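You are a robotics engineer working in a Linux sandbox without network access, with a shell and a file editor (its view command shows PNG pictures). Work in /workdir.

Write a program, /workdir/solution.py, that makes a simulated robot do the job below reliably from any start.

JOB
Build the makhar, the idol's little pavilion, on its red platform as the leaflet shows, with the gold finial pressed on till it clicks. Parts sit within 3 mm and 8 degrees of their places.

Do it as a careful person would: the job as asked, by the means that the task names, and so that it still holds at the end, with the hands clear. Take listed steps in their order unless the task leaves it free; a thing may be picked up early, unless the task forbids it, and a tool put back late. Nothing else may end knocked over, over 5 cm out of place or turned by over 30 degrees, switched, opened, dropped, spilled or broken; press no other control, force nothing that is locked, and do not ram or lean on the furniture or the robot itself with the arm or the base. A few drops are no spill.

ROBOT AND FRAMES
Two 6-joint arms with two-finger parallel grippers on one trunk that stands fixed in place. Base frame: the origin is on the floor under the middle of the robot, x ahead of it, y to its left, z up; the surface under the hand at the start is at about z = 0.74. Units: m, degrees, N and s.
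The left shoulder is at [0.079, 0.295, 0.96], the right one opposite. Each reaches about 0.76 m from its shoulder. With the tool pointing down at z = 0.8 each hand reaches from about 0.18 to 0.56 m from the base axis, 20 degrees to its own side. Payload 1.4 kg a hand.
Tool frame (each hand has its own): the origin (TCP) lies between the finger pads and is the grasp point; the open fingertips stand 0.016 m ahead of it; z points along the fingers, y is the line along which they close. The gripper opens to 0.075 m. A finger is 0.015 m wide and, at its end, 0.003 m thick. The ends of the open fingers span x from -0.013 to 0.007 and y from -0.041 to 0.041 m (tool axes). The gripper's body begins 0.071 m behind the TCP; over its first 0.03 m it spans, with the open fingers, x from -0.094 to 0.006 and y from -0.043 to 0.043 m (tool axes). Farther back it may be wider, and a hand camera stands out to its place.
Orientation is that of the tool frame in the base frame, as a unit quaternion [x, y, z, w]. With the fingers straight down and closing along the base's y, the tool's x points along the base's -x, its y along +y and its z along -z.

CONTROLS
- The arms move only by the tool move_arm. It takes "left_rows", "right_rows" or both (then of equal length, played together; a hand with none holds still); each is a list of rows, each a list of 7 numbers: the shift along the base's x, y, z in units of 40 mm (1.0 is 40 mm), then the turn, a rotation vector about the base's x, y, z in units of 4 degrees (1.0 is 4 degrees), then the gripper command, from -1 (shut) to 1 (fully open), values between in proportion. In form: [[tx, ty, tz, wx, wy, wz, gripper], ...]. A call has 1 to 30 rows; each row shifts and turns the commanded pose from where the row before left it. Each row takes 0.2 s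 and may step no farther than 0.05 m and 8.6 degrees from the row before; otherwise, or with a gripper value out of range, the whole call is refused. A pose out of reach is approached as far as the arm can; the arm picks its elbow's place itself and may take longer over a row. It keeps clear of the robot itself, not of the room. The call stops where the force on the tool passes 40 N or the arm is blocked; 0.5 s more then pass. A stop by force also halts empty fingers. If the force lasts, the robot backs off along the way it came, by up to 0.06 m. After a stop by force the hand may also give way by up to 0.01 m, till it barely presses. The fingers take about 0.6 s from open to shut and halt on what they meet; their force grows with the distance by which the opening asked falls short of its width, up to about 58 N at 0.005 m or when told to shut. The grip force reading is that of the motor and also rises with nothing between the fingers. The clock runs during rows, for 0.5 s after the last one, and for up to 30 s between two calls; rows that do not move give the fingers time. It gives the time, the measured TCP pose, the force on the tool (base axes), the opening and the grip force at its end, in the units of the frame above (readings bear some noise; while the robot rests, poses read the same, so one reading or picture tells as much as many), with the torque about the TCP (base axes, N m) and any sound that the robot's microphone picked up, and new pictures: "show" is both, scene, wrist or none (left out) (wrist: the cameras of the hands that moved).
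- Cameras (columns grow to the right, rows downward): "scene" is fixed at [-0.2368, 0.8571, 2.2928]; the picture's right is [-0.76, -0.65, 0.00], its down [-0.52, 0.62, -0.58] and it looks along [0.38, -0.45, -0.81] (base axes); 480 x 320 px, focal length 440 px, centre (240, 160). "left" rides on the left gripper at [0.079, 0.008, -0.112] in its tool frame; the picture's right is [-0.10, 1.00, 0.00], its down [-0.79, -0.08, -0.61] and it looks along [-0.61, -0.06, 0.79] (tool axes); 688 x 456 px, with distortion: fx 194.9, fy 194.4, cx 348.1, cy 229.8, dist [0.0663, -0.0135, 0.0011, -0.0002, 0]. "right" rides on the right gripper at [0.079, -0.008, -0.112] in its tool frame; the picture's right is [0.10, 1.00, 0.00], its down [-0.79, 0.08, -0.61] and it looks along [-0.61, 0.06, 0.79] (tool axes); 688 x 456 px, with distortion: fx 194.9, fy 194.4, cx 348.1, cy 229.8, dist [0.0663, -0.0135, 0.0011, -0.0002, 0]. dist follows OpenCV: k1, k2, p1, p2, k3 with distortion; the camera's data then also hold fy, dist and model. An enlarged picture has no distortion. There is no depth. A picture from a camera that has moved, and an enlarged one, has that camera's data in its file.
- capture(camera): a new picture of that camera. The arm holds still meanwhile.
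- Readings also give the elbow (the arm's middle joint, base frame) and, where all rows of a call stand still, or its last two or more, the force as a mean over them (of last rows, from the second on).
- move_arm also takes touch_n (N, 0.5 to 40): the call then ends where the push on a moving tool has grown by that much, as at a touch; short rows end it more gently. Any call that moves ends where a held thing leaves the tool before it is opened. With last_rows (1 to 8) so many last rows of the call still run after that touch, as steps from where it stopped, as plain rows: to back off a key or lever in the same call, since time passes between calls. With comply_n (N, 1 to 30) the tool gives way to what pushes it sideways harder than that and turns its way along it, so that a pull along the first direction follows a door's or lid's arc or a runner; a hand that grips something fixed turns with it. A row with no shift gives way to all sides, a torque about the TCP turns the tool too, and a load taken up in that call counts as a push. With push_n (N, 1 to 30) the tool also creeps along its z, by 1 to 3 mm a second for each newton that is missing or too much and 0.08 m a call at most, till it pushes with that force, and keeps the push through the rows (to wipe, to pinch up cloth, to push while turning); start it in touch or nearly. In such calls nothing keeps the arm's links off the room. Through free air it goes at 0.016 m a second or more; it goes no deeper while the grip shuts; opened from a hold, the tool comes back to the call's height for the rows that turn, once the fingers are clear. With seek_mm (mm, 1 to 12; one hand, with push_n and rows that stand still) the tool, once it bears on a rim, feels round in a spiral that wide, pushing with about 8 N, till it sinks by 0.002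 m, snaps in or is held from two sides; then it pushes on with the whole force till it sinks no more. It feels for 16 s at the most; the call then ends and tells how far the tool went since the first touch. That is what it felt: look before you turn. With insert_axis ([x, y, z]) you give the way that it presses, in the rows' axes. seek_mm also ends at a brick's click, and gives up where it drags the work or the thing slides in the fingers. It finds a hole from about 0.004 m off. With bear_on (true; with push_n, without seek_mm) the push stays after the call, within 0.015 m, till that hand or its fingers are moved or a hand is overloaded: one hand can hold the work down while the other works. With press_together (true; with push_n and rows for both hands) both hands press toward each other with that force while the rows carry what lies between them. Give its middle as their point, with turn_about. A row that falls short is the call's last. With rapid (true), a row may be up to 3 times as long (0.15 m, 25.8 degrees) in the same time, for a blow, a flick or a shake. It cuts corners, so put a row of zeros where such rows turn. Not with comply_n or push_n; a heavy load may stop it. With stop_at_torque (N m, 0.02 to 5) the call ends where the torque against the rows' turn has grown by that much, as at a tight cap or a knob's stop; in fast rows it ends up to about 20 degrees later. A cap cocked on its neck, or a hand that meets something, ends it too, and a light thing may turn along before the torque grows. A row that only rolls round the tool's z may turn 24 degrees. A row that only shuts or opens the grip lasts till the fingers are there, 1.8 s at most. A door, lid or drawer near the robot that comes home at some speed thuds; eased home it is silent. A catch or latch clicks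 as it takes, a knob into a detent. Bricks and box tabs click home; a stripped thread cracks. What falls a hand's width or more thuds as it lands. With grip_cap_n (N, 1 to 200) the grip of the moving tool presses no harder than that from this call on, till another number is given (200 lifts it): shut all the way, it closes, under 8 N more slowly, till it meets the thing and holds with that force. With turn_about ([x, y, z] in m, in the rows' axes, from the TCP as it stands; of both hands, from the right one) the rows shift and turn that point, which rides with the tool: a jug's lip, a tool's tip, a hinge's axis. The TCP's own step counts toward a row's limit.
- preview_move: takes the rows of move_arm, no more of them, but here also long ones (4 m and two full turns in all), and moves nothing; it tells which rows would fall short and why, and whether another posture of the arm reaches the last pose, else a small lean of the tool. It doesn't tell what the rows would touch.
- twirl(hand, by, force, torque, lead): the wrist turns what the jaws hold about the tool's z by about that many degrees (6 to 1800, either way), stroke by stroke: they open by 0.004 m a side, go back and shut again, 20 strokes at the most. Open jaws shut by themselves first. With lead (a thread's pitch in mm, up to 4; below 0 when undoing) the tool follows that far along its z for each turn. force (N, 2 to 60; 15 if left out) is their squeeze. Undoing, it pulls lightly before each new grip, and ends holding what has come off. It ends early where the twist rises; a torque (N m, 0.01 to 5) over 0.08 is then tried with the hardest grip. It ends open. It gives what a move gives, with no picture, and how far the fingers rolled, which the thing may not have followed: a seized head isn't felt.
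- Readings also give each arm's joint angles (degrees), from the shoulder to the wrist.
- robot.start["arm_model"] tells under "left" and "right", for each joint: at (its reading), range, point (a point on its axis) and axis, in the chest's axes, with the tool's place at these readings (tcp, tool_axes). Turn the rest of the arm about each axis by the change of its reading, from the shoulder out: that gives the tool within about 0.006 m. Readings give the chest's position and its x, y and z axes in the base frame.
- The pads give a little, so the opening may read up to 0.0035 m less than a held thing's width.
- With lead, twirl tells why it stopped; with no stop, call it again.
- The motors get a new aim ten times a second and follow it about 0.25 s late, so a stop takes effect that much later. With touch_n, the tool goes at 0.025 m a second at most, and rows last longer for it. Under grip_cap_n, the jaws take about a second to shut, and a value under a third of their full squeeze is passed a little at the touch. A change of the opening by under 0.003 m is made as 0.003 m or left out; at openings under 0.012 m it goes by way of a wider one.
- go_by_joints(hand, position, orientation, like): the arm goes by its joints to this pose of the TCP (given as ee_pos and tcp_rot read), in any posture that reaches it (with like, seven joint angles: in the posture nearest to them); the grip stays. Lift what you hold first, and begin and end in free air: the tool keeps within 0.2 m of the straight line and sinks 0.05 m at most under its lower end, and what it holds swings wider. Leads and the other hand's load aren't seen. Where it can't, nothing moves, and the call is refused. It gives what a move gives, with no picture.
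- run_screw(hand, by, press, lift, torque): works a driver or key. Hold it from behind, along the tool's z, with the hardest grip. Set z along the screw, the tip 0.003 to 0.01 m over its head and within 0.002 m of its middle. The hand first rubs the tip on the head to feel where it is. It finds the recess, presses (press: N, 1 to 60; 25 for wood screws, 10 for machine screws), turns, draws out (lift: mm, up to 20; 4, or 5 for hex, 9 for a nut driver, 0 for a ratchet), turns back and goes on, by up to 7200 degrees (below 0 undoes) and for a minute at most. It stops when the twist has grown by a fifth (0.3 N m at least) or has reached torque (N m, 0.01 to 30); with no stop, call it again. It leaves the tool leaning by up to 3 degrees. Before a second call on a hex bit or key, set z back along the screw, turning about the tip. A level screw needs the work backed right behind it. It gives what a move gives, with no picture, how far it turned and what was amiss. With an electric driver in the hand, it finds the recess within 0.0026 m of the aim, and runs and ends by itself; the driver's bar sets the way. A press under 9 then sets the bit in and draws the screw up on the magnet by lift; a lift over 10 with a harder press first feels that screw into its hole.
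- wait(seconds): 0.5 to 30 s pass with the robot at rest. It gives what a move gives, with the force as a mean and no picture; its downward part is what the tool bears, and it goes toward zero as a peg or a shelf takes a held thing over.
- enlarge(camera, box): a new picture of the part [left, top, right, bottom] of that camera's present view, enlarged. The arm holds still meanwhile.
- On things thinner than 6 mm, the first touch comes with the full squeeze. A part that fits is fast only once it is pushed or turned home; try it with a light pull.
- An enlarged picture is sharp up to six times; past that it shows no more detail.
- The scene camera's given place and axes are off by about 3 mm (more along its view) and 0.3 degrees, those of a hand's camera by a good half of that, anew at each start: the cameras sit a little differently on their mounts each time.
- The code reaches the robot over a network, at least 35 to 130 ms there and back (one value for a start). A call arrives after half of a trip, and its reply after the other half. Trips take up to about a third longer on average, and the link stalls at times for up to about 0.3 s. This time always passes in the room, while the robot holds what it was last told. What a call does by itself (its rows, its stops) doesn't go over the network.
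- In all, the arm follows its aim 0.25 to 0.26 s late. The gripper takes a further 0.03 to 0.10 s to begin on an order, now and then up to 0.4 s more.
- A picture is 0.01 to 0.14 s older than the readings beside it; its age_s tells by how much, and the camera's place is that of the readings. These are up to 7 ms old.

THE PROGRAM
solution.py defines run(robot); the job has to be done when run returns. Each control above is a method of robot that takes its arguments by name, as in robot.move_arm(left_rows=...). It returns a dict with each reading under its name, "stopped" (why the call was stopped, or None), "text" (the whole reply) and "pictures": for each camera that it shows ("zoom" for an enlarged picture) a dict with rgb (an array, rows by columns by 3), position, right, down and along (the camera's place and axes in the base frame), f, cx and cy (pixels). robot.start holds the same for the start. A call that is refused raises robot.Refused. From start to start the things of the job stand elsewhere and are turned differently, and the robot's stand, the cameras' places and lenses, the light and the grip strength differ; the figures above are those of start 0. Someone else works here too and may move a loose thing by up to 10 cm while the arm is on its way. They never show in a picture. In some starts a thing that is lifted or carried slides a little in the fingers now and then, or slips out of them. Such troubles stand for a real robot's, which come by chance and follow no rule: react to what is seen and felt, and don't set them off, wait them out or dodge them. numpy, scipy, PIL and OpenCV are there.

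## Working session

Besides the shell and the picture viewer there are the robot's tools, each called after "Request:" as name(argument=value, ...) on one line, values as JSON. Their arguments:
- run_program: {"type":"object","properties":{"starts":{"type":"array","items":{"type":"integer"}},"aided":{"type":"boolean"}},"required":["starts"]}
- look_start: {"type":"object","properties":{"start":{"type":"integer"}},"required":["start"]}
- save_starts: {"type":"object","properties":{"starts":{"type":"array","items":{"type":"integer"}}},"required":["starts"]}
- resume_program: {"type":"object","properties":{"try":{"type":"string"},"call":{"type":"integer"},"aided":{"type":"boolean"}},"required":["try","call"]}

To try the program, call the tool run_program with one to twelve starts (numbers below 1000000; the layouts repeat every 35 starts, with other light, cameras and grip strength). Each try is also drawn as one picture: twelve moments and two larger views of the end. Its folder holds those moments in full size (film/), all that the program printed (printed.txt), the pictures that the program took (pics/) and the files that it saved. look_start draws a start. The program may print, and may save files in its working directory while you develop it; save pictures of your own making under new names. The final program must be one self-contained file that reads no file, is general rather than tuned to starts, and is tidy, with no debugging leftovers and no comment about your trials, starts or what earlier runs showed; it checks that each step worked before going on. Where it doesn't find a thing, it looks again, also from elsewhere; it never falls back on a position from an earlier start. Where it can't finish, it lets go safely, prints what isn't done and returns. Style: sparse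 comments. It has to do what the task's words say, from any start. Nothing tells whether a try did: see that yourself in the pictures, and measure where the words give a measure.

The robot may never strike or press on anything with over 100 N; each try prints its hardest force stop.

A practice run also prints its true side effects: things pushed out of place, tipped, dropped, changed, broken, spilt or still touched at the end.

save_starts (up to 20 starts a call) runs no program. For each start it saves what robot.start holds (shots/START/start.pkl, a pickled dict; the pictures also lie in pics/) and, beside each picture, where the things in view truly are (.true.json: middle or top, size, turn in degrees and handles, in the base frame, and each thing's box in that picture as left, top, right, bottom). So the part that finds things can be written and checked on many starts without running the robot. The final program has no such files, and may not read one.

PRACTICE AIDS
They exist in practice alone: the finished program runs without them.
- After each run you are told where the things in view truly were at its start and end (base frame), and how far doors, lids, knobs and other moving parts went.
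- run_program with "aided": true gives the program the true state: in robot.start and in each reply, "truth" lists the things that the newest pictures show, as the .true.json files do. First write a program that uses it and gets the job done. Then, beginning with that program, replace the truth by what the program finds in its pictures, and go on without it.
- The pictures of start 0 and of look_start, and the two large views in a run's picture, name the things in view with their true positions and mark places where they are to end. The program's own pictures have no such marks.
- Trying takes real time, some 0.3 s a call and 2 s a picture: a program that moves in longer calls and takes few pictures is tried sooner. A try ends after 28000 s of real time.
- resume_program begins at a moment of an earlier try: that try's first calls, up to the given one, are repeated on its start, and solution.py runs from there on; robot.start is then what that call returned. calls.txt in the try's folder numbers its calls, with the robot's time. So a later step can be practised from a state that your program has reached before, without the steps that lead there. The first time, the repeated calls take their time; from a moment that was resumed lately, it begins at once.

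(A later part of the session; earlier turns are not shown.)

```bash
cd /workdir && cat src/sight.py
```

```text
from shapes import *
import cv2

cv2.setNumThreads(1)


def paint_table():
    """How well each of 64 x 64 x 64 colours suits each paint."""
    colours = (np.stack(grid(*[np.arange(64)] * 3), -1)[:, None] * 4 + 2) / 255
    h, s, v = cv2.cvtColor(colours.astype(np.float32), cv2.COLOR_RGB2HSV)[:, 0].T
    h = np.where(h > 270, h - 360, h)

    def hue(a, b, c, d):
        return ramp(h, a, b) * ramp(h, d, c) * ramp(v, 0.04, 0.12)

    glare = 0.25 * ramp(v, 0.93, 1.0)
    table = np.ones((ANY + 1, len(h)), np.float32)
    table[RED] = hue(-35, -20, 8, 17) * ramp(s, 0.2, 0.38)
    table[ORANGE] = hue(5, 12, 28, 38) * ramp(s + glare, 0.45, 0.65)
    table[YELLOW] = hue(26, 36, 62, 75) * ramp(s + glare + 0.012 * np.clip(h - 38, 0, 10), 0.5, 0.72)
    table[GOLD] = hue(22, 32, 60, 72) * ramp(s + glare, 0.45, 0.68)
    table[GREEN] = hue(70, 95, 170, 190) * ramp(s, 0.18, 0.35)
    table[CREAM] = ramp(s, 0.55, 0.35) * ramp(v, 0.2, 0.35)
    table[WOOD] = hue(15, 25, 50, 62) * ramp(s + s * glare, 0.18, 0.36) * ramp(s, 0.85, 0.68)
    table[BLACK] = ramp(s, 0.45, 0.3) * ramp(v, 0.55, 0.4)
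    table[WARM] = table[:GOLD].max(0)
    return table


PAINTS = paint_table()
OPPONENT = np.array([[0.2, 0.2, 0.2], [0.7, -0.7, 0], [0.35, 0.35, -0.7]], np.float32).T


def colour_index(rgb):
    c = rgb.astype(np.int32) >> 2
    return c[..., 0] << 12 | c[..., 1] << 6 | c[..., 2]


def tone(rgb):
    return np.log(rgb.astype(np.float32) + 20) @ OPPONENT


def suits(inside, outside, inner, outer):
    """How well the colours on both sides of an edge agree with its paints."""
    a, b = PAINTS[inside, inner], PAINTS[outside, outer]
    a = a * np.where(inside == HOLE, 1 - 0.6 * PAINTS[outside, inner], 1)
    b = b * np.where((outside == ANY) & (inside != CREAM), 1 - 0.7 * PAINTS[inside, outer], 1)
    return (0.08 + 0.92 * a) * (0.15 + 0.85 * b)


def first_hit(eye, rays, things):
    """Distance along unit rays to the first solid of `things` (shape, pose), and its paint."""
    depth, paint = np.full(len(rays), np.inf), np.full(len(rays), ANY)
    for shape, T in things:
        to = apply(T, shape.centre) - eye
        ahead = rays @ to
        near = np.flatnonzero((to @ to - ahead ** 2 < shape.radius ** 2) & (ahead > -shape.radius))
        if not len(near):
            continue
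        origin, local = (eye - T[:3, 3]) @ T[:3, :3], rays[near] @ T[:3, :3]
        for solid in shape.solids:
            slope = solid.planes[:, :3] @ local.T + 1e-12
            t = -(solid.planes[:, :3] @ origin + solid.planes[:, 3])[:, None] / slope
            enter, leave = np.where(slope < 0, t, 0).max(0), np.where(slope > 0, t, 9).min(0)
            hit = (enter < leave) & (enter < depth[near])
            depth[near[hit]], paint[near[hit]] = enter[hit], solid.paint
    return depth, paint


def moved(T, centre, d):
    R = rotation(d[3:6])
    return pose(centre + d[:3] + R @ (T[:3, 3] - centre), R @ T[:3, :3])


def difference(T, centre, T2):
    """The twist about `centre` that takes T to T2."""
    D = T2 @ inv(T)
    return np.r_[apply(D, centre) - centre, rotvec(D[:3, :3])]


def camera_pose(data):
    return pose(data["position"], rotation(rotvec(np.stack([data["right"], data["down"], data["along"]], 1))))


class Fit:
    def __init__(self, T, info=None, quality=0.0, count=0, surprise=0.0):
        self.T, self.info, self.quality, self.count, self.surprise = T, info, quality, count, surprise


class Picture:
    def __init__(self, data, T, gains=(1, 1, 1)):
        self.rgb = cv2.transform(np.ascontiguousarray(data["rgb"]), np.diag(gains).astype(float))
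        self.T, self.f, self.c = T, data["f"], np.array([data["cx"], data["cy"]]) - 0.5
        self.size = np.array(self.rgb.shape[1::-1])
        self.levels, self.coarse = {}, {}

    def level(self, k):
        if k not in self.levels:
            self.levels[k] = cv2.pyrDown(self.level(k - 1)) if k else self.rgb
        return self.levels[k]

    def project(self, points):
        p = (points - self.T[:3, 3]) @ self.T[:3, :3]
        z = np.maximum(p[..., 2], 1e-3)
        return p[..., :2] / z[..., None] * self.f + self.c, z

    def rays(self, pixels):
        xy = (np.asarray(pixels, float) - self.c) / self.f
        return unit(np.concatenate([xy, np.ones_like(xy[..., :1])], -1) @ self.T[:3, :3].T)

    def on_plane(self, pixels, z):
        rays = self.rays(pixels)
        return self.T[:3, 3] + rays * (z - self.T[2, 3]) / np.minimum(rays[..., 2:], -1e-3)

    def slopes(self, pixels, z):
        """Pixels per metre of motion in the room."""
        R = self.T[:3, :3]
        return (self.f * R.T[:2] - (pixels - self.c)[:, :, None] * R[:, 2]) / z[:, None, None]

    def outline(self, shape, T, others, spacing=4, most=300):
        """Visible edge samples: point, pixel, normal in the picture, paint inside, paint outside."""
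        eye = self.T[:3, 3]
        e = shape.edges(apply(inv(T), eye))
        points = apply(T, e[:, :3])
        u, z = self.project(points)
        keep = (z > 0.03) & (u > 4).all(1) & (u < self.size - 5).all(1)
        e, points, u, z = e[keep], points[keep], u[keep], z[keep]
        S = self.slopes(u, z) @ T[:3, :3]
        n = unit((S @ e[:, 3:6, None])[:, ::-1, 0] * [1, -1])
        n *= np.sign((n * (S @ e[:, 6:9, None])[:, :, 0]).sum(1, keepdims=True))
        cell = (u // spacing) @ [8, 8000] + (np.arctan2(n[:, 1], n[:, 0]) + 3.5) // 0.9
        keep = np.unique(cell, return_index=True)[1]
        keep = keep[np.linspace(0, len(keep) - 1, min(len(keep), 2 * most)).astype(int)]
        inside, outside, points, u, n = e[keep, 9].astype(int), e[keep, 10].astype(int), points[keep], u[keep], n[keep]
        depth, paint = first_hit(eye, self.rays(u + 2.0 * n * (outside == ANY)[:, None]), [(shape, T)] + others)
        far = norm(points - eye, axis=1)
        keep = np.flatnonzero((depth > far - 0.0025) & ((paint != inside) | (outside != ANY)))
        keep = keep[np.linspace(0, len(keep) - 1, min(len(keep), most)).astype(int)]
        return points[keep], u[keep], n[keep], inside[keep], outside[keep]

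    def agreement(self, outline, pixels, k):
        """How well the k times halved picture shows an outline at each of many places (sample, place, xy)."""
        _, _, n, inside, outside = outline
        if k not in self.coarse:
            image = cv2.copyMakeBorder(self.level(k), 1, 1, 1, 1, cv2.BORDER_CONSTANT)
            self.coarse[k] = colour_index(image).ravel(), tone(image).reshape(-1, 3), np.array(image.shape[1::-1])
        index, tones, size = self.coarse[k]
        a, b = (np.clip((pixels / 2 ** k + way * n[:, None] + 1.5).astype(int), 0, size - 1) @ [1, size[0]] for way in (-1.3, 1.3))
        step = np.sqrt(np.square(np.take(tones, a, 0) - np.take(tones, b, 0)) @ np.ones(3, np.float32))
        return (step / (step + 0.12) * suits(inside[:, None], outside[:, None], index[a], index[b]) * (index[b] > 0)).mean(0)

    def shifts(self, outline, spread, k, count):
        """The best shifts of a whole outline in the picture."""
        outline = [v[::1 + len(v) // 90] for v in outline]
        reach = np.ceil(np.minimum(3.3 * np.sqrt(np.diag(spread)) / 2 ** k + 1, 30))
        off = np.stack(np.meshgrid(*[np.arange(-r, r + 1) for r in reach]), -1) * 2 ** k
        score = self.agreement(outline, outline[1][:, None] + off.reshape(-1, 2), k).reshape(off.shape[:2])
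        score *= np.exp(-0.02 * (off @ np.linalg.inv(spread + 4 ** k * np.eye(2)) * off).sum(-1))
        peaks = (score >= cv2.dilate(score, np.ones((5, 5)))) & (score > 0.75 * score.max())
        return off[peaks][np.argsort(-score[peaks])[:count]]

    def sweep(self, shape, T, k):
        """The best level shift of a pose: its score and the shifted pose."""
        outline = self.outline(shape, T, [], 2 ** k, 70)
        if len(outline[0]) < 12:
            return 0, T
        off = np.stack(grid(*[np.arange(-6, 7) * shape.radius / 14] * 2, 0), 1)
        score = self.agreement(outline, self.project(outline[0][:, None] + off)[0], k)
        return score.max(), shifted(T, off[score.argmax()])

    def crossings(self, outline, k, reach):
        """The three likeliest edge positions along each normal, in pixels, and their scores."""
        _, u, n, inside, outside = outline
        steps = np.arange(-reach - 3, reach + 4)
        line = u[:, None] / 2 ** k + n[:, None] * steps[:, None]
        across = (n[:, ::-1] * [1, -1])[:, None]
        rgb = sum(cv2.remap(self.level(k), (line + s * across).astype(np.float32), None, cv2.INTER_LINEAR,
                            borderMode=cv2.BORDER_REPLICATE).astype(np.float32) for s in (-1, 0, 1)) / 3
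        slope = norm((rgb[:, 4:-2] - rgb[:, 2:-4]) @ OPPONENT, axis=2)
        index, tones = colour_index(rgb), tone(rgb)
        step = norm(tones[:, 4:-2] - tones[:, 2:-4], axis=2)
        score = step ** 2 / (step ** 2 + 0.05 ** 2) * suits(inside[:, None], outside[:, None], index[:, 1:-5], index[:, 5:-1])
        score *= np.sqrt(slope / (cv2.dilate(slope, np.ones((1, 9))) + 1e-6))
        left, mid, right = slope[:, :-2], slope[:, 1:-1], slope[:, 2:]
        score = score[:, 1:-1] * ((mid >= left) & (mid > right))
        place = steps[4:-4] + np.clip(0.5 * (right - left) / (2 * mid - left - right + 1e-6), -0.5, 0.5)
        best = np.argsort(-score, axis=1)[:, :3]
        return np.take_along_axis(place, best, 1) * 2 ** k, np.take_along_axis(score, best, 1)

    def refine(self, shape, T0, prior, d, others, passes):
        """Fits a shape's edges. `prior` is the information about its twist d from the pose T0."""
        centre = apply(T0, shape.centre)
        for k, reach in passes:
            outline = points, u, n, _, outside = self.outline(shape, moved(T0, centre, d), others, 3 + 2 * k, 140 if k else 300)
            if len(u) < 12:
                return Fit(T0)
            place, score = self.crossings(outline, k, reach)
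            along = (n[:, None] @ self.slopes(*self.project(points)))[:, 0]
            # the whole silhouette, and each stretch of it, may lie a little off the model
            stretch = ((points - centre) / shape.radius * 1.2).round() @ [16, 128, 1024] + (np.arctan2(*n.T) * 4 / np.pi).round() % 8
            J = np.hstack([along, np.cross(points - centre - d[:3], along), (outside == ANY)[:, None], stretch[:, None] == np.unique(stretch)])
            weight = np.eye(J.shape[1]) / (0.2 ** 2 + (0.1 * MM * norm(along, axis=1).mean()) ** 2)
            weight[:6, :6], weight[6, 6] = prior, weight[6, 6] / 2
            d = start = np.pad(d[:6], (0, J.shape[1] - 6))
            for sigma in np.geomspace(reach / 2.5, 0.7, 7) * 2 ** k:
                gap = place - (J @ (d - start))[:, None]
                w = score * np.exp(-0.5 * (gap / sigma) ** 2)
                w /= (w.sum(1, keepdims=True) + 0.15) * sigma ** 2
                info = (J.T * w.sum(1)) @ J + weight
                d = d + np.linalg.solve(info, J.T @ (w * gap).sum(1) - weight @ d)
        gap = place - (J @ (d - start))[:, None]
        match = (np.minimum(2.5 * score, 1) * np.exp(-0.5 * (gap / 2 ** k / 1.2) ** 2)).max(1)
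        info = info[:6, :6] - info[:6, 6:] @ np.linalg.solve(info[6:, 6:], info[6:, :6])
        alone = np.linalg.solve(info - 0.7 * prior, info @ d[:6])
        fit = Fit(moved(T0, centre, alone), info - prior, match.mean(), len(u), d[:6] @ prior @ d[:6])
        fit.detail = (outline, place, score, gap, match, d[6])  # dev
        return fit

    def fit(self, shape, T, spread, others, tries=3):
        """Finds a shape near the pose T, whose twist about its centre has the covariance `spread`."""
        outline = self.outline(shape, T, others)
        if len(outline[0]) < 12:
            return Fit(T)
        points, u = outline[:2]
        S = self.slopes(*self.project(points))
        J = np.concatenate([S, np.cross((points - apply(T, shape.centre))[:, None], S)], 2)
        mean = J.mean(0)
        shift = mean @ spread @ mean.T
        warp = np.sqrt(((J - mean) @ spread * (J - mean)).sum((1, 2)).max())
        width = np.sqrt(np.linalg.eigvalsh(shift)[1])
        finest = max(0, int(np.log2(max(np.ptp(u, axis=0).max(), 1) / 14)))
        k = min(int(np.ceil(np.log2(max(width / 6, warp / 3, 1)))), finest, 4)
        prior = np.linalg.inv(spread + 1e-10 * np.eye(6))
        starts = [np.zeros(6)]
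        if width > 2.5:
            gain = spread @ mean.T @ np.linalg.inv(shift + 0.25 * 4 ** k * np.eye(2))
            starts = [gain @ s for s in self.shifts(outline, shift, k, tries)] or starts
        coarse = min(int(np.ceil(np.log2(max(warp / 4, 2 ** k / 3, 1)))), finest, 3)
        passes = [(j, 9) for j in range(coarse, 0, -1)] + [(0, 9)] + [(0, 5)] * int(width + warp > 2.5)
        fits = [self.refine(shape, T, prior, d, others, passes) for d in starts]
        return max(fits, key=lambda f: f.quality - 0.003 * f.surprise)
```

```bash
cd /workdir && cat src/world.py
```

```text
from sight import *
from scipy.linalg import block_diag


def skew(p):
    return np.array([[0, -p[2], p[1]], [p[2], 0, -p[0]], [-p[1], p[0], 0]])


def about(point, R=np.eye(3)):
    """Takes a twist about `point`, in the axes R, to one about the room's origin."""
    return np.block([[R, skew(point) @ R], [np.zeros((3, 3)), R]])


def loose(shift, turn):
    """Variances of a twist from its spreads in mm and degrees."""
    return np.r_[np.broadcast_to(shift, 3) * MM, rad(np.broadcast_to(turn, 3))] ** 2


class Body:
    def __init__(self, shape, slots):
        self.shape, self.name, self.slots = shape, shape.name, slots
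        self.parent, self.local = None, np.eye(4)
        self.placed, self.hits, self.misses = False, 0, 0

    @property
    def T(self):
        return self.local if self.parent is None else self.parent.T @ self.local

    @property
    def centre(self):
        return apply(self.T, self.shape.centre)

    @property
    def doubtful(self):
        trusted = self.placed or self.shape.paint == WOOD or self.name in FIXTURES and self.hits > 2
        return self.misses > 0 and not trusted

    def give(self, amount):
        """Variances of a twist that moves its outer parts by so many mm."""
        return loose(amount, min(deg(amount * MM / self.shape.radius), 10))

    def axes(self):
        return about(self.T[:3, 3], np.eye(3) if self.parent is None else self.parent.T[:3, :3])

    def twist(self, size):
        J = np.zeros((6, size)) if self.parent is None else self.parent.twist(size)
        J[:, self.slots] = self.axes()
        return J

    def nudge(self, d):
        self.local = moved(self.local, self.local[:3, 3], d)


class Hand:
    """An arm's readings and a linear model of how its true pose differs from them."""

    # wander, joint zeros, sag, play, the arm's mount, the tool's mount
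    WANDER = loose(0.6, 0.12)
    SPREAD = np.r_[WANDER, rad([0.5, 0.8, 0.8, 2.5, 2, 2]) ** 2, rad([0.35] * 5) ** 2, rad([0.04] * 6) ** 2, loose([9, 5, 4], 0.5), loose(3, 1.0)]
    USUAL = np.r_[np.zeros(12), rad([0.35, 0.15, 0.6, 0.45, 0]), rad([-0.14, -0.04, 0, -0.02, -0.08, -0.03]), np.zeros(4), rad(-0.6), np.zeros(7)]

    def __init__(self, name, slots):
        self.name, self.slots, self.base = name, slots, BASE[name]
        self.error = self.USUAL
        self.q, self.play, self.width = None, np.zeros(6), 0.075
        self.load, self.mount = None, None

    @property
    def root(self):
        return self.base + self.error[23:26]

    @property
    def camera(self):
        return self.T @ self.mount

    def take(self, reply):
        self.read = pose(reply[self.name + "_ee_pos"], Rotation.from_quat(reply[self.name + "_tcp_rot"]).as_matrix())
        self.width = reply[self.name + "_width"]
        a = reply[self.name + "_joint angles"]
        way = -1 if self.name == "left" else 1
        q = rad([way * a[0], a[1], a[3], a[4], way * (90 - a[5]), way * a[6]])
        travel = np.zeros(6) if self.q is None else q - self.q
        self.q, self.play = q, np.clip(self.play + travel / rad(0.2), -1, 1)
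        self.features = self.terms(q)
        self.nudge(0)
        return abs(travel).max()

    def terms(self, q):
        elbow, wrist, hub, p, R = frames(self.base, q)
        side = np.array([-np.sin(q[0]), np.cos(q[0]), 0])
        axes = np.array([UP, side, side, side, unit(np.cross(hub - wrist, side)), R[:, 2]])
        pivots = np.array([self.base, self.base + SHOULDER * np.cross(side, UP), elbow, wrist, hub, hub])
        J = np.vstack([np.cross(axes, p - pivots).T, axes.T])
        palm = hub + 0.07 * R[:, 2] + 0.01 * R[:, 0]
        weights = np.array([palm, (palm + wrist + elbow) / 3, (palm + wrist) / 2, palm, palm, palm])
        load = (np.cross(weights - pivots, -UP) * axes).sum(1) / [1, 0.3, 0.3, 0.15, 0.1, 0.05]
        return np.hstack([np.eye(6), J, (J * load)[:, 1:], J * self.play, about(self.base - p), about(np.zeros(3), R)])

    def nudge(self, d):
        self.error = self.error + d
        self.T = moved(self.read, self.read[:3, 3], self.features @ self.error)

    def joints_for(self, T):
        """The joint readings at which the tool truly has the pose T."""
        q, read = self.q, T
        for base in (self.root, self.base, self.base, self.base):
            found = joints(base, read, stretch=True)
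            q = np.clip(found, LOW, HIGH)
            read = read @ inv(moved(read, read[:3, 3], self.terms(found) @ self.error)) @ T
        return q

    def twist(self, size):
        J = np.zeros((6, size))
        J[:, self.slots] = about(self.T[:3, 3]) @ self.features
        return J

    def pieces(self):
        return [(PALM, self.T)] + [(FINGERS[way], self.T @ pose([0, way * self.width / 2, 0])) for way in (-1, 1)]


class World:
    """A Kalman filter over the errors of both arms and the poses of all things."""

    def __init__(self):
        self.cov, self.bodies, self.spare = np.zeros((0, 0)), [], []
        self.hands = {name: Hand(name, self.grow(Hand.SPREAD)) for name in HANDS}

    def grow(self, variances):
        n = len(self.cov)
        self.cov = np.pad(self.cov, (0, len(variances)))
        slots = np.arange(n, len(self.cov))
        self.cov[slots, slots] = variances
        return slots

    def add(self, name, T, variances, parent=None):
        body = Body(SHAPES[name], self.spare.pop() if self.spare else self.grow(variances))
        self.bodies.append(body)
        self.put(body, T, variances, parent)
        return body

    def forget(self, body):
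        for other in self.bodies:
            if other.parent is body:
                self.attach(other, None)
        self.bodies.remove(body)
        self.spare.append(body.slots)

    def named(self, *names):
        return [b for b in self.bodies if b.name in names]

    def things(self, *without):
        return [(b.shape, b.T) for b in self.bodies if b not in without]

    def other(self, hand):
        return next(h for h in self.hands.values() if h is not hand)

    def put(self, body, T, variances, parent=None):
        body.parent, body.local = parent, T if parent is None else inv(parent.T) @ T
        self.cov[body.slots] = self.cov[:, body.slots] = 0
        self.cov[body.slots, body.slots] = variances

    def attach(self, body, parent):
        """Lets a body ride on another body, a hand or (None) the table from now on."""
        n, T = len(self.cov), body.T
        J = body.twist(n) - (0 if parent is None else parent.twist(n))
        body.parent, body.local = parent, T if parent is None else inv(parent.T) @ T
        change = np.eye(n)
        change[body.slots] = np.linalg.solve(body.axes(), J)
        self.cov = change @ self.cov @ change.T

    def loosen(self, body, variances, frame=None):
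        A = np.eye(6) if frame is None else np.linalg.solve(body.axes(), about(frame[:3, 3], frame[:3, :3]))
        self.cov[np.ix_(body.slots, body.slots)] += (A * variances) @ A.T

    def take(self, reply):
        for hand in self.hands.values():
            travel = hand.take(reply)
            keep = np.exp(-travel / rad(25)) * (0.97 if travel > rad(0.15) else 0.998)
            s = hand.slots[:6]
            self.cov[s] *= keep
            self.cov[:, s] *= keep
            self.cov[s, s] += (1 - keep ** 2) * Hand.WANDER
            hand.error[:6] *= keep
            hand.nudge(0)

    def relative(self, body, other, centre):
        n = len(self.cov)
        return about(-centre) @ (body.twist(n) - (0 if other is None else other.twist(n)))

    def spread(self, body, other=None, centre=None):
        H = self.relative(body, other, body.centre if centre is None else centre)
        return H @ self.cov @ H.T

    def measure(self, body, other, T, info, centre=None):
        """Takes in that `body` was found at T, as seen from `other` where that is believed to be."""
        seen = T if other is None else inv(other.T) @ T
        centre = body.centre if centre is None else centre
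        total = np.zeros(len(self.cov))
        for _ in range(3):
            H = self.relative(body, other, centre)
            gain = self.cov @ H.T @ np.linalg.solve(np.eye(6) + info @ H @ self.cov @ H.T, info)
            step = gain @ (difference(body.T, centre, seen if other is None else other.T @ seen) + H @ total) - total
            total += step
            for thing in self.bodies + list(self.hands.values()):
                thing.nudge(step[thing.slots])
            if abs(step).max() < 0.004:
                break
        self.cov -= gain @ H @ self.cov
        self.cov = (self.cov + self.cov.T) / 2

    def screens(self, hand, point, *without):
        """All that can hide something at `point` from a hand's camera."""
        things = self.things(*without, *[b for b in self.under(point) if b.name != "rack" and not any(w.parent is b for w in without)])
        for h in self.hands.values():
            things += h.pieces() + ([] if h is hand else [(STALK, h.T)])
        return things

    def sighted(self, body, hand, fit):
        """Takes in a fit. Its distance is only as good as the part's size is known."""
        ray = np.r_[body.centre - hand.camera[:3, 3], 0, 0, 0] * 0.1 * MM / body.shape.radius
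        noise = np.outer(ray, ray) + np.diag(body.give(1.2 if body.shape.paint == WOOD else 0.1) * [1, 1, 1, 4, 4, 4])
        info = np.linalg.solve(np.eye(6) + fit.info @ noise, fit.info)
        d = difference(body.T, body.centre, fit.T)
        for amount in (0.4, 0.8, 1.5, 3, 6, 12):
            if d @ np.linalg.solve(np.eye(6) + info @ self.spread(body, hand), info @ d) < 22:
                break
            self.shake(body, amount)
            self.cov[hand.slots[:6], hand.slots[:6]] += 0.4 * Hand.WANDER * (body.parent is not hand)
            fit.shaken = amount  # dev
        self.measure(body, hand, fit.T, info)
        body.hits, body.misses = body.hits + 1, 0

    def shake(self, body, amount):
        """Allows for a body having moved by about so many mm."""
        if isinstance(body.parent, Hand):
            self.loosen(body, body.give(amount) * [1, 0.02, 1, 0.05, 1, 0.05], body.parent.T)
        else:
            self.loosen(body, body.give(amount) * ([1, 1, 0, 0, 0, 1] if body.name in FIXTURES else 1), pose(body.centre))

    def clamp(self, body, hand, contact, axis):
        """Takes in that the fingers have centred a body's point `contact` and lined up its `axis`."""
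        self.shake(body, 1)
        self.attach(body, hand)
        hand.load, spot, line = body, apply(body.T, contact), hand.T[:3, 1]
        self.loosen(body, loose([0, 3, 0], [3, 0, 3]), pose(spot, hand.T[:3, :3]))
        axis = unit(np.cross(np.cross(body.T[:3, 2], line), body.T[:3, 2])) if body.shape.round or body.name == "roof" else body.T[:3, :3] @ axis
        d = np.r_[(hand.T[:3, 3] - spot) @ line * line, np.cross(axis, line)]
        across = np.outer(line, line)
        info = block_diag(across / (0.25 * MM) ** 2, (np.eye(3) - across) / rad(3 if "dome" in body.name or body.name == "finial" else 0.6) ** 2)
        self.measure(body, hand, moved(body.T, spot, d), info, spot)

    def track(self, picture, hand, body):
        """Fits a body where it's believed to be, and farther round if that fails."""
        picture.T, keep, best = hand.camera, np.eye(6), None
        keep[3:, 3:] -= np.outer(body.T[:3, 2], body.T[:3, 2]) * body.shape.round
        spread, screens = self.spread(body, hand), self.screens(hand, body.centre, body)
        for amount, doubt in ((0.3, 0), (2, 0.06), (6, 0.12)):
            fit = picture.fit(body.shape, body.T, keep @ (spread + np.diag(body.give(amount))) @ keep, screens)
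            taken = any(norm(apply(fit.T, body.shape.centre) - b.centre) < 0.012 for b in self.named(body.name) if b is not body)
            fit.worth = fit.quality - doubt - 0.002 * fit.surprise - taken
            best = fit if best is None or fit.worth > best.worth and fit.count > 0.7 * best.count else best
            if best.worth > 0.68 or best.count < 30:
                break
        best.good = best.worth > 0.52
        if best.good:
            self.sighted(body, hand, best)
        return best

    def under(self, point):
        flat = [b for b in self.named("platform", "rack", "board", "roof") if b.T[2, 3] < TABLE + 0.03]
        return [b for b in flat if (abs(apply(inv(b.T), point)) < b.shape.solids[0].hi)[:2].all()]

    def ground(self, point, *without):
        return max([b.T[2, 3] + b.shape.solids[0].hi[2] for b in self.under(point) if b not in without] + [TABLE])

    def rest(self, body):
        """Takes in that a body lies still on its ground, if that agrees with what was seen."""
        if body.shape.round:
            body.local = body.local @ pose(yaw=np.arctan2(body.T[2, 1], body.T[2, 0]))
        middle, noise = apply(body.T, body.shape.middle), loose(0.5, 0.7)[2:5]
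        spread = self.spread(body, None, middle)[2:5, 2:5] + np.diag(noise)
        for T in (T @ turn(UP, angle) for T in body.shape.rests for angle in (0, 180)):
            up = body.T[:3, :3] @ T[2, :3]
            d = np.r_[0, 0, self.ground(middle, body) + apply(T, body.shape.middle)[2] - middle[2], np.cross(up, UP)]
            if up[2] > 0 and d[2:5] @ np.linalg.solve(spread, d[2:5]) < 16:
                return self.measure(body, None, moved(body.T, middle, d), np.diag(np.r_[0, 0, 1 / noise, 0]), middle)
```

```bash
cd /workdir && cat src/reach.py
```

```text
from world import *
from scipy.spatial import cKDTree

TIP, OPEN, FAR = 0.016, 0.075, 0.04


def finger_balls():
    z, back, front, thick = np.array([(-64, -92, 7, 22.5), (-52, -92, 7, 22.5), (-38, -58, 7, 17), (-11, -29, 6, 7.3), (16, -6.3, 6, 2.7)]).T
    balls = []
    for at in (14.3, 10.5, 6, 1, -5, -12, -20, -30, -42, -55):
        r = max(np.interp(at, z, thick) / 2, 1.7)
        a, b = np.interp(at, z, back) + r, np.interp(at, z, front) - r
        balls += [(x, r, at, r) for x in np.linspace(a, b, 2 + int((b - a) / max(5.5, 1.5 * r)))]
    return np.array(balls)


FINGER = finger_balls()
HOUSING = ([(x, y, -84, 25) for x in (-78, -55, -33, -10) for y in (-28, 0, 28)] + [(-44, 0, z, 36) for z in (-122, -147, -172)]
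           + [(x, 0, -122, 13) for x in (5, 25, 45, 62)] + [(87, y, -122, 24) for y in (-7, 7)])
TOOL = np.vstack([FINGER, FINGER * [1, -1, 1, 1], HOUSING]) * MM
JAW = np.r_[np.ones(len(FINGER)), -np.ones(len(FINGER)), np.zeros(len(HOUSING))]
TIPS = np.flatnonzero(TOOL[:, 2] > -0.015)
RIM = ConvexHull(TOOL[:, :3]).vertices
TRUNK = Shape("trunk", BLACK).block(box(110, 370, (840, 905)), BLACK, seen=False).block(box(90, 110, (0, 1000)), BLACK, seen=False).done()


def tool_balls(width):
    balls = np.broadcast_to(TOOL, np.shape(width) + TOOL.shape).copy()
    balls[..., 1] += np.multiply.outer(width, JAW) / 2
    return balls


def carry(balls, T):
    centres = balls[..., :3] @ np.swapaxes(T[..., :3, :3], -1, -2) + T[..., None, :3, 3]
    return np.concatenate([centres, np.broadcast_to(balls[..., 3:], centres.shape[:-1] + (1,))], -1)


def arm_balls(base, q, on_tool):
    """Balls (centre, radius) that cover an arm and what its tool carries, for rows of joint angles."""
    elbow, wrist, hub, p, R = frames(base, q)
    motor = unit(np.cross(hub - wrist, np.stack([-np.sin(q[..., 0]), np.cos(q[..., 0]), 0 * q[..., 0]], -1)))
    links = [(hub + 0.035 * motor, 0.038), (hub + 0.072 * motor, 0.042), ((hub + wrist) / 2 + 0.05 * motor, 0.04), (wrist, 0.048)]
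    links += [(wrist + t * (elbow - wrist), 0.045) for t in (0.2, 0.4, 0.6, 0.8, 1)] + [((elbow + base) / 2, 0.05)]
    links = np.stack([np.concatenate([c, np.full_like(c[..., :1], r)], -1) for c, r in links], -2)
    return np.concatenate([carry(on_tool, pose(p, R)), links], -2)


@lru_cache(None)
def part_balls(shape):
    points = np.vstack([shape.ridges[:, :3]] + [r * spokes(8) + z * UP for r, z in shape.flanks[:, :2]])
    if shape.name in ("roof", "platform", "back panel"):
        inner = np.stack(grid(*[np.linspace(a + MM, b - MM, 2 + int((b - a) / 0.012)) for a, b in zip(shape.solids[0].lo, shape.solids[0].hi)]), 1)
        points = np.vstack([points, inner[gaps(np.pad(inner, ((0, 0), (0, 1))), [(shape, np.eye(4))], floor=-1) < 0]])
    keep = np.unique(points // max(0.005, shape.radius / 10), axis=0, return_index=True)[1]
    return np.pad(points[keep], ((0, 0), (0, 1)))


def gaps(balls, things, others=None, floor=TABLE):
    """How far each ball is from the table, from things (shape, pose) and from other balls, up to FAR."""
    centres, radii = balls[..., :3].reshape(-1, 3), balls[..., 3].ravel()
    gap = np.minimum(centres[:, 2] - floor - radii, FAR)
    lo, hi = centres.min(0) - 2.3 * FAR, centres.max(0) + 2.3 * FAR

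    def outside(points, bounds):
        d = np.maximum(np.maximum(bounds.lo - points, points - bounds.hi), 0)
        return np.sqrt(np.einsum("ij,ij->i", d, d))

    for shape, T in things:
        middle = apply(T, shape.centre)
        if (middle + shape.radius < lo).any() or (middle - shape.radius > hi).any():
            continue
        local = (centres - T[:3, 3]) @ T[:3, :3]
        near = np.flatnonzero(outside(local, shape) - radii < gap)
        for solid in shape.solids if len(near) else ():
            bound = outside(local[near], solid)
            close = bound - radii[near] < gap[near]
            k = near[close]
            depth = (local[k] @ solid.planes[:, :3].T + solid.planes[:, 3]).max(1)
            gap[k] = np.minimum(gap[k], np.where(bound[close] > 0, np.maximum(depth, bound[close]), depth) - radii[k])
    if others is not None:
        others = others[((others[:, :3] > lo - 0.05) & (others[:, :3] < hi + 0.05)).all(1)]
        sizes = np.digitize(others[:, 3], [0.005, 0.015, 0.03])
        for alike in (others[sizes == size] for size in set(sizes)):
            distance, k = cKDTree(alike[:, :3]).query(centres)
            gap = np.minimum(gap, distance - alike[k, 3] - radii)
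    return gap.reshape(balls.shape[:-1])


def strain(q):
    """A cost that grows towards the joints' ends and the stretched elbow."""
    room = np.nan_to_num(deg(np.minimum(q - LOW, HIGH - q)), nan=-9) - [0, 0, 9, 0, 6, 0]
    cost = (ramp(room, np.array([20, 20, 40, 15, 30, 15]), 2) ** 2 * [1, 1, 2.5, 1, 1.5, 1]).sum(-1)
    return np.where(room.min(-1) > 2, cost + 0.1 * np.nan_to_num(q[..., 4] ** 2 + 0.3 * q[..., 5] ** 2), np.inf)


def line(axis, values, z=0):
    return [v * axis + z * UP for v in values]


# closing line, width, contact points, how far the tips reach past them
GRIPS = {
    "platform": [(axis, 10, [(*PEG_AT, DECK + 6.5)], [3, 4.5]) for axis in (X, Y, -X, -Y)],
    "seat": [(Y, 52, line(UP, (9, 12)), [6, 9]), (UP, 18, [(17, 0, 9)], [6]), (-UP, 18, [(17, 0, 9)], [6])],
    "railing": [(Y, 6, [(0, 0, 42), (-18, 0, 36), (18, 0, 36)], [9]), (X, 64, [(0, y, 34) for y in (-1, 1)], [2.5, 6])],
    "back panel": [(Y, 6, [(0, 0, 104), (0, 0, 88), (-30, 0, 92), (30, 0, 92), (-38, 0, 62), (38, 0, 62)], [10])],
    "pillar": [(Y, 17, line(UP, (45, 63, 80, 96, 112)), [7, 12]), (Y, 7, line(UP, [178]), [10])],
    "beam": [(Y, 22, line(X, (-36, -18, 0, 18, 36), 6), [4, 9]), (UP, 12, line(X, (-25, 0, 25), 6), [8]), (-UP, 12, line(X, (-25, 0, 25), 6), [8])],
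    "arch": [(Y, 22, line(X, (-50, -25, 0, 25, 50), 6), [4, 9])]
    + [(way * UP, 12, [(x, y, 6) for x, y in ((-35, 9.5), (0, 9.5), (35, 9.5), (-82, 5), (82, 5))], [5.5]) for way in (-1, 1)],
    "roof": [(axis, width, line(UP, z), depths) for axis in spokes(24)[:12] for width, z, depths in ((50, [18], [7]), (8, [48, 66], [10]))],
    "corner dome": [(Y, 24, line(UP, (8, 11)), [5.5, 9])],
    "orange dome": [(Y, 58, line(UP, (7, 10)), [5, 8])],
    "green dome": [(Y, 38, line(UP, (6.5, 9)), [4.5, 7.5])],
    "finial": [(Y, 22, line(UP, (9, 12)), [5.5, 9])],
}


def symmetries(shape):
    n = 24 if shape.round else {"seat": 4, "platform": 1}.get(shape.name, 2)
    return turn(UP, np.arange(n) * 360 / n)


class Grasps:
    """Tool poses in a part's frame, with the width held, the opening to come with and a cost."""

    def __init__(self, tools, contacts, widths, costs):
        self.tools, self.contacts, self.widths, self.costs = map(np.array, (tools, contacts, widths, costs))
        self.openings = np.minimum(self.widths + 0.013, OPEN)


@lru_cache(None)
def grasps_of(shape):
    found = []
    for axis, width, contacts, depths in GRIPS[shape.name]:
        first = X if axis[2] else UP
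        around = turn(axis, np.arange(0, 360, 7.5)) @ pose(R=np.stack([np.cross(axis, first), axis, first], 1))
        for contact, depth in [(np.array(c) * MM, d * MM) for c in contacts for d in depths]:
            tools = pose(contact) @ around @ pose([0.003, 0, depth - TIP])
            clear = gaps(carry(tool_balls(width * MM + 0.002), tools), [(shape, np.eye(4))], floor=-1)
            cost = 12 * norm(contact - shape.centre) + 0.6 * ramp(depth, 0.009, 0.003) + ramp(clear[:, JAW == 0].min(1), 0.012, 0) ** 2
            found += [(T, contact, width * MM, c + abs(axis[2]) + (width in (7, 8))) for T, c, d in zip(tools, cost, clear.min(1)) if d > 0]
    return Grasps(*zip(*found))


class Site:
    """A pose at which a part is taken or left, and what that costs with each hand, grasp and symmetry."""

    def __init__(self, kind, T, rise, cost=0.0, skew=0.0):
        self.kind, self.T, self.rise, self.extra, self.skew = kind, T, rise, cost, skew
        self.hands, self.others, self.giver = HANDS, None, None

    def for_hand(self, name):
        site = Site(self.kind, self.T, self.rise)
        site.hands = [name]
        return site

    def tools(self, g, s):
        lean = pose([0, 0, 0.008]) @ turn(X, self.skew) @ pose([0, 0, -0.008])
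        return self.turned[s] @ (self.grasps.tools @ lean)[g]

    def stages(self, tools):
        """The tool at the part, lifted with it, and drawn back from it."""
        return tools, shifted(tools, self.rise * UP), shifted(tools, -FAR * tools[..., :3, 2])

    def rate(self, shape, grasps, roots):
        """Costs by reach alone. They can only grow in `check`."""
        self.grasps, self.roots = grasps, roots
        self.turned = self.T @ symmetries(shape)
        g, s = grid(np.arange(len(grasps.costs)), np.arange(len(self.turned)))
        tools = self.tools(g, s)
        keep = (tools[:, 2, :3] @ TOOL[RIM, :3].T + tools[:, 2, 3:] - TOOL[RIM, 3]).min(1) > TABLE
        self.cost = np.full((2, len(grasps.costs), len(self.turned)), np.inf, np.float32)
        self.checked = np.zeros(self.cost.shape, bool)
        for h in map(HANDS.index, self.hands):
            k, cost = np.flatnonzero(keep), np.zeros(len(g))
            for stage, weight in zip(self.stages(tools), (0.6, 0.25, 0.15)):
                cost[k] += weight * strain(joints(roots[h], stage[k]))
                k = k[cost[k] < np.inf]
            self.cost[h, g[k], s[k]] = cost[k]
        return self

    def check(self, h, g, s, things):
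        base, widths = self.roots[h], self.grasps.openings[g]
        at, lifted, back = self.stages(self.tools(g, s))
        q = joints(base, np.stack([at, (at + back) / 2, back, (at + lifted) / 2, lifted]))
        gap = gaps(arm_balls(base, np.nan_to_num(q), tool_balls(widths)), things, self.others).min(0)
        tips, rest = gap[:, TIPS].min(1), np.delete(gap, TIPS, 1).min(1)
        cost = ramp(tips, 0.003, 0.0005) + 1.5 * ramp(rest, 0.012, 0.001) ** 2
        self.cost[h, g, s] += np.where((tips > 0.0004) & (rest > 0.001), cost, np.inf)
        self.checked[h, g, s] = True

    def settle(self, h, g, value, things):
        """True once the best option for this hand and grasp is checked; else checks the most promising ones."""
        if self.checked[h, g, self.cost[h, g].argmin()]:
            return True
        total = np.where(self.checked[h], np.inf, self.cost[h] + value[:, None])
        total[g, self.cost[h, g].argmin()] = -1
        k = np.argsort(total, None)[:24]
        self.check(h, *np.unravel_index(k[total.ravel()[k] < np.inf], total.shape), things)
        return False


class Move:
    def __init__(self, site, h, g):
        s = site.cost[h, g].argmin()
        self.site, self.hand, self.tool, self.T = site, HANDS[h], site.tools(g, s), site.turned[s]
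        self.width, self.opening = site.grasps.widths[g], site.grasps.openings[g]
        self.contact, self.axis = site.grasps.contacts[g], site.grasps.tools[g, :3, 1]


def cheapest_chain(layers, things, limit=np.inf):
    """The cheapest way through one site of each layer: its cost and a (take, leave) pair of moves per leg."""
    costs = layers[0][0].grasps.costs if all(layers) else None
    best = [np.array([site.cost.min(2) for site in layer]) for layer in layers]
    for _ in range(400 * all(layers)):
        reached, held = np.array([site.extra for site in layers[0]]), []
        for k in range(1, len(layers)):
            taken = reached[:, None, None] + best[k - 1] + costs
            left = taken.min(0) + best[k]
            held.append((taken, left))
            reached = left.min((1, 2)) + [site.extra for site in layers[k]]
        if not reached.min() < limit:
            break
        j, legs, sure = reached.argmin(), [], True
        for k in range(len(layers) - 1, 0, -1):
            taken, left = held[k - 1]
            h, g = np.unravel_index(left[j].argmin(), left[j].shape)
            i = taken[:, h, g].argmin()
            for level, index, value in ((k, j, taken[:, h].min(0)), (k - 1, i, best[k][:, h].min(0) + costs)):
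                site = layers[level][index]
                sure &= site.settle(h, g, value, things)
                stale, best[level][index] = best[level][index, h, g], site.cost.min(2)
                sure &= stale == best[level][index, h, g]
            legs.insert(0, (Move(layers[k - 1][i], h, g), Move(layers[k][j], h, g)))
            j = i
        if sure:
            return reached.min(), legs
    return np.inf, []


class Route:
    """Finds a way in joint space for one arm with what it carries."""

    LEVERS = np.array([0.5, 0.5, 0.4, 0.28, 0.24, 0.14])

    def __init__(self, base, on_tool, things, others):
        self.base, self.on_tool, self.things, self.others = base, on_tool, things, others

    def gaps(self, q):
        balls = arm_balls(self.base, q, self.on_tool)
        gap = gaps(balls, self.things, self.others)
        n = len(self.on_tool) + 3
        column = np.array([[*(self.base - z * UP), 0.07] for z in (0, 0.05)])
        gap[..., :n] = np.minimum(gap[..., :n], gaps(balls[..., :n, :], [(TRUNK, np.eye(4))], column))
        return gap, balls[..., :3]

    def length(self, a, b):
        return norm((a - b) * self.LEVERS, axis=-1)

    def free(self, q):
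        gap, centres = self.gaps(q)
        need = 0.022
        for end_gap, end in zip(*self.ends):
            need = np.minimum(need, np.minimum(0.8 * end_gap, end_gap - MM) + 0.12 * np.maximum(norm(centres - end, axis=-1) - 0.01, 0))
        return (gap >= need).all(-1)

    def joined(self, a, b):
        q = np.linspace(a, b, 3 + int(self.length(a, b) / 0.014))[1:]
        return self.free(q[::5]).all() and self.free(q).all()

    def find(self, start, goal, random, rounds=120):
        self.ends = self.gaps(np.array([start, goal]))
        if self.joined(start, goal):
            return [start, goal]
        trees = [[[start]], [[goal]]]
        for attempt in range(rounds):
            mine, other = trees[attempt % 2], trees[1 - attempt % 2]
            path = mine[random.integers(len(mine))]
            T = forward(self.base, path[-1])
            inward = unit((self.base - T[:3, 3]) * [1, 1, 0])
            q = joints(self.base, shifted(T, random.uniform(0, 0.12) * UP + random.uniform(0, 0.1) * inward - random.uniform(0, 0.05) * T[:3, 2]))
            if attempt > 5 and random.random() < 0.6 or strain(q) == np.inf:
                q = path[-1] + random.random(6) * (other[0][0] - path[-1]) * random.random() + random.normal(0, 0.05, 6) / self.LEVERS
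            if strain(q) == np.inf or not self.free(q[None]).all() or not self.joined(path[-1], q):
                continue
            mine.append(path + [q])
            for rest in sorted(other, key=lambda p: self.length(p[-1], q))[:3]:
                if self.joined(q, rest[-1]):
                    return self.shorten((mine[-1] + rest[::-1])[::-1 if attempt % 2 else 1])
        return None

    def shorten(self, path):
        k = 1
        while k < len(path) - 1:
            if self.joined(path[k - 1], path[k + 1]):
                del path[k]
            else:
                k += 1
        return path
```

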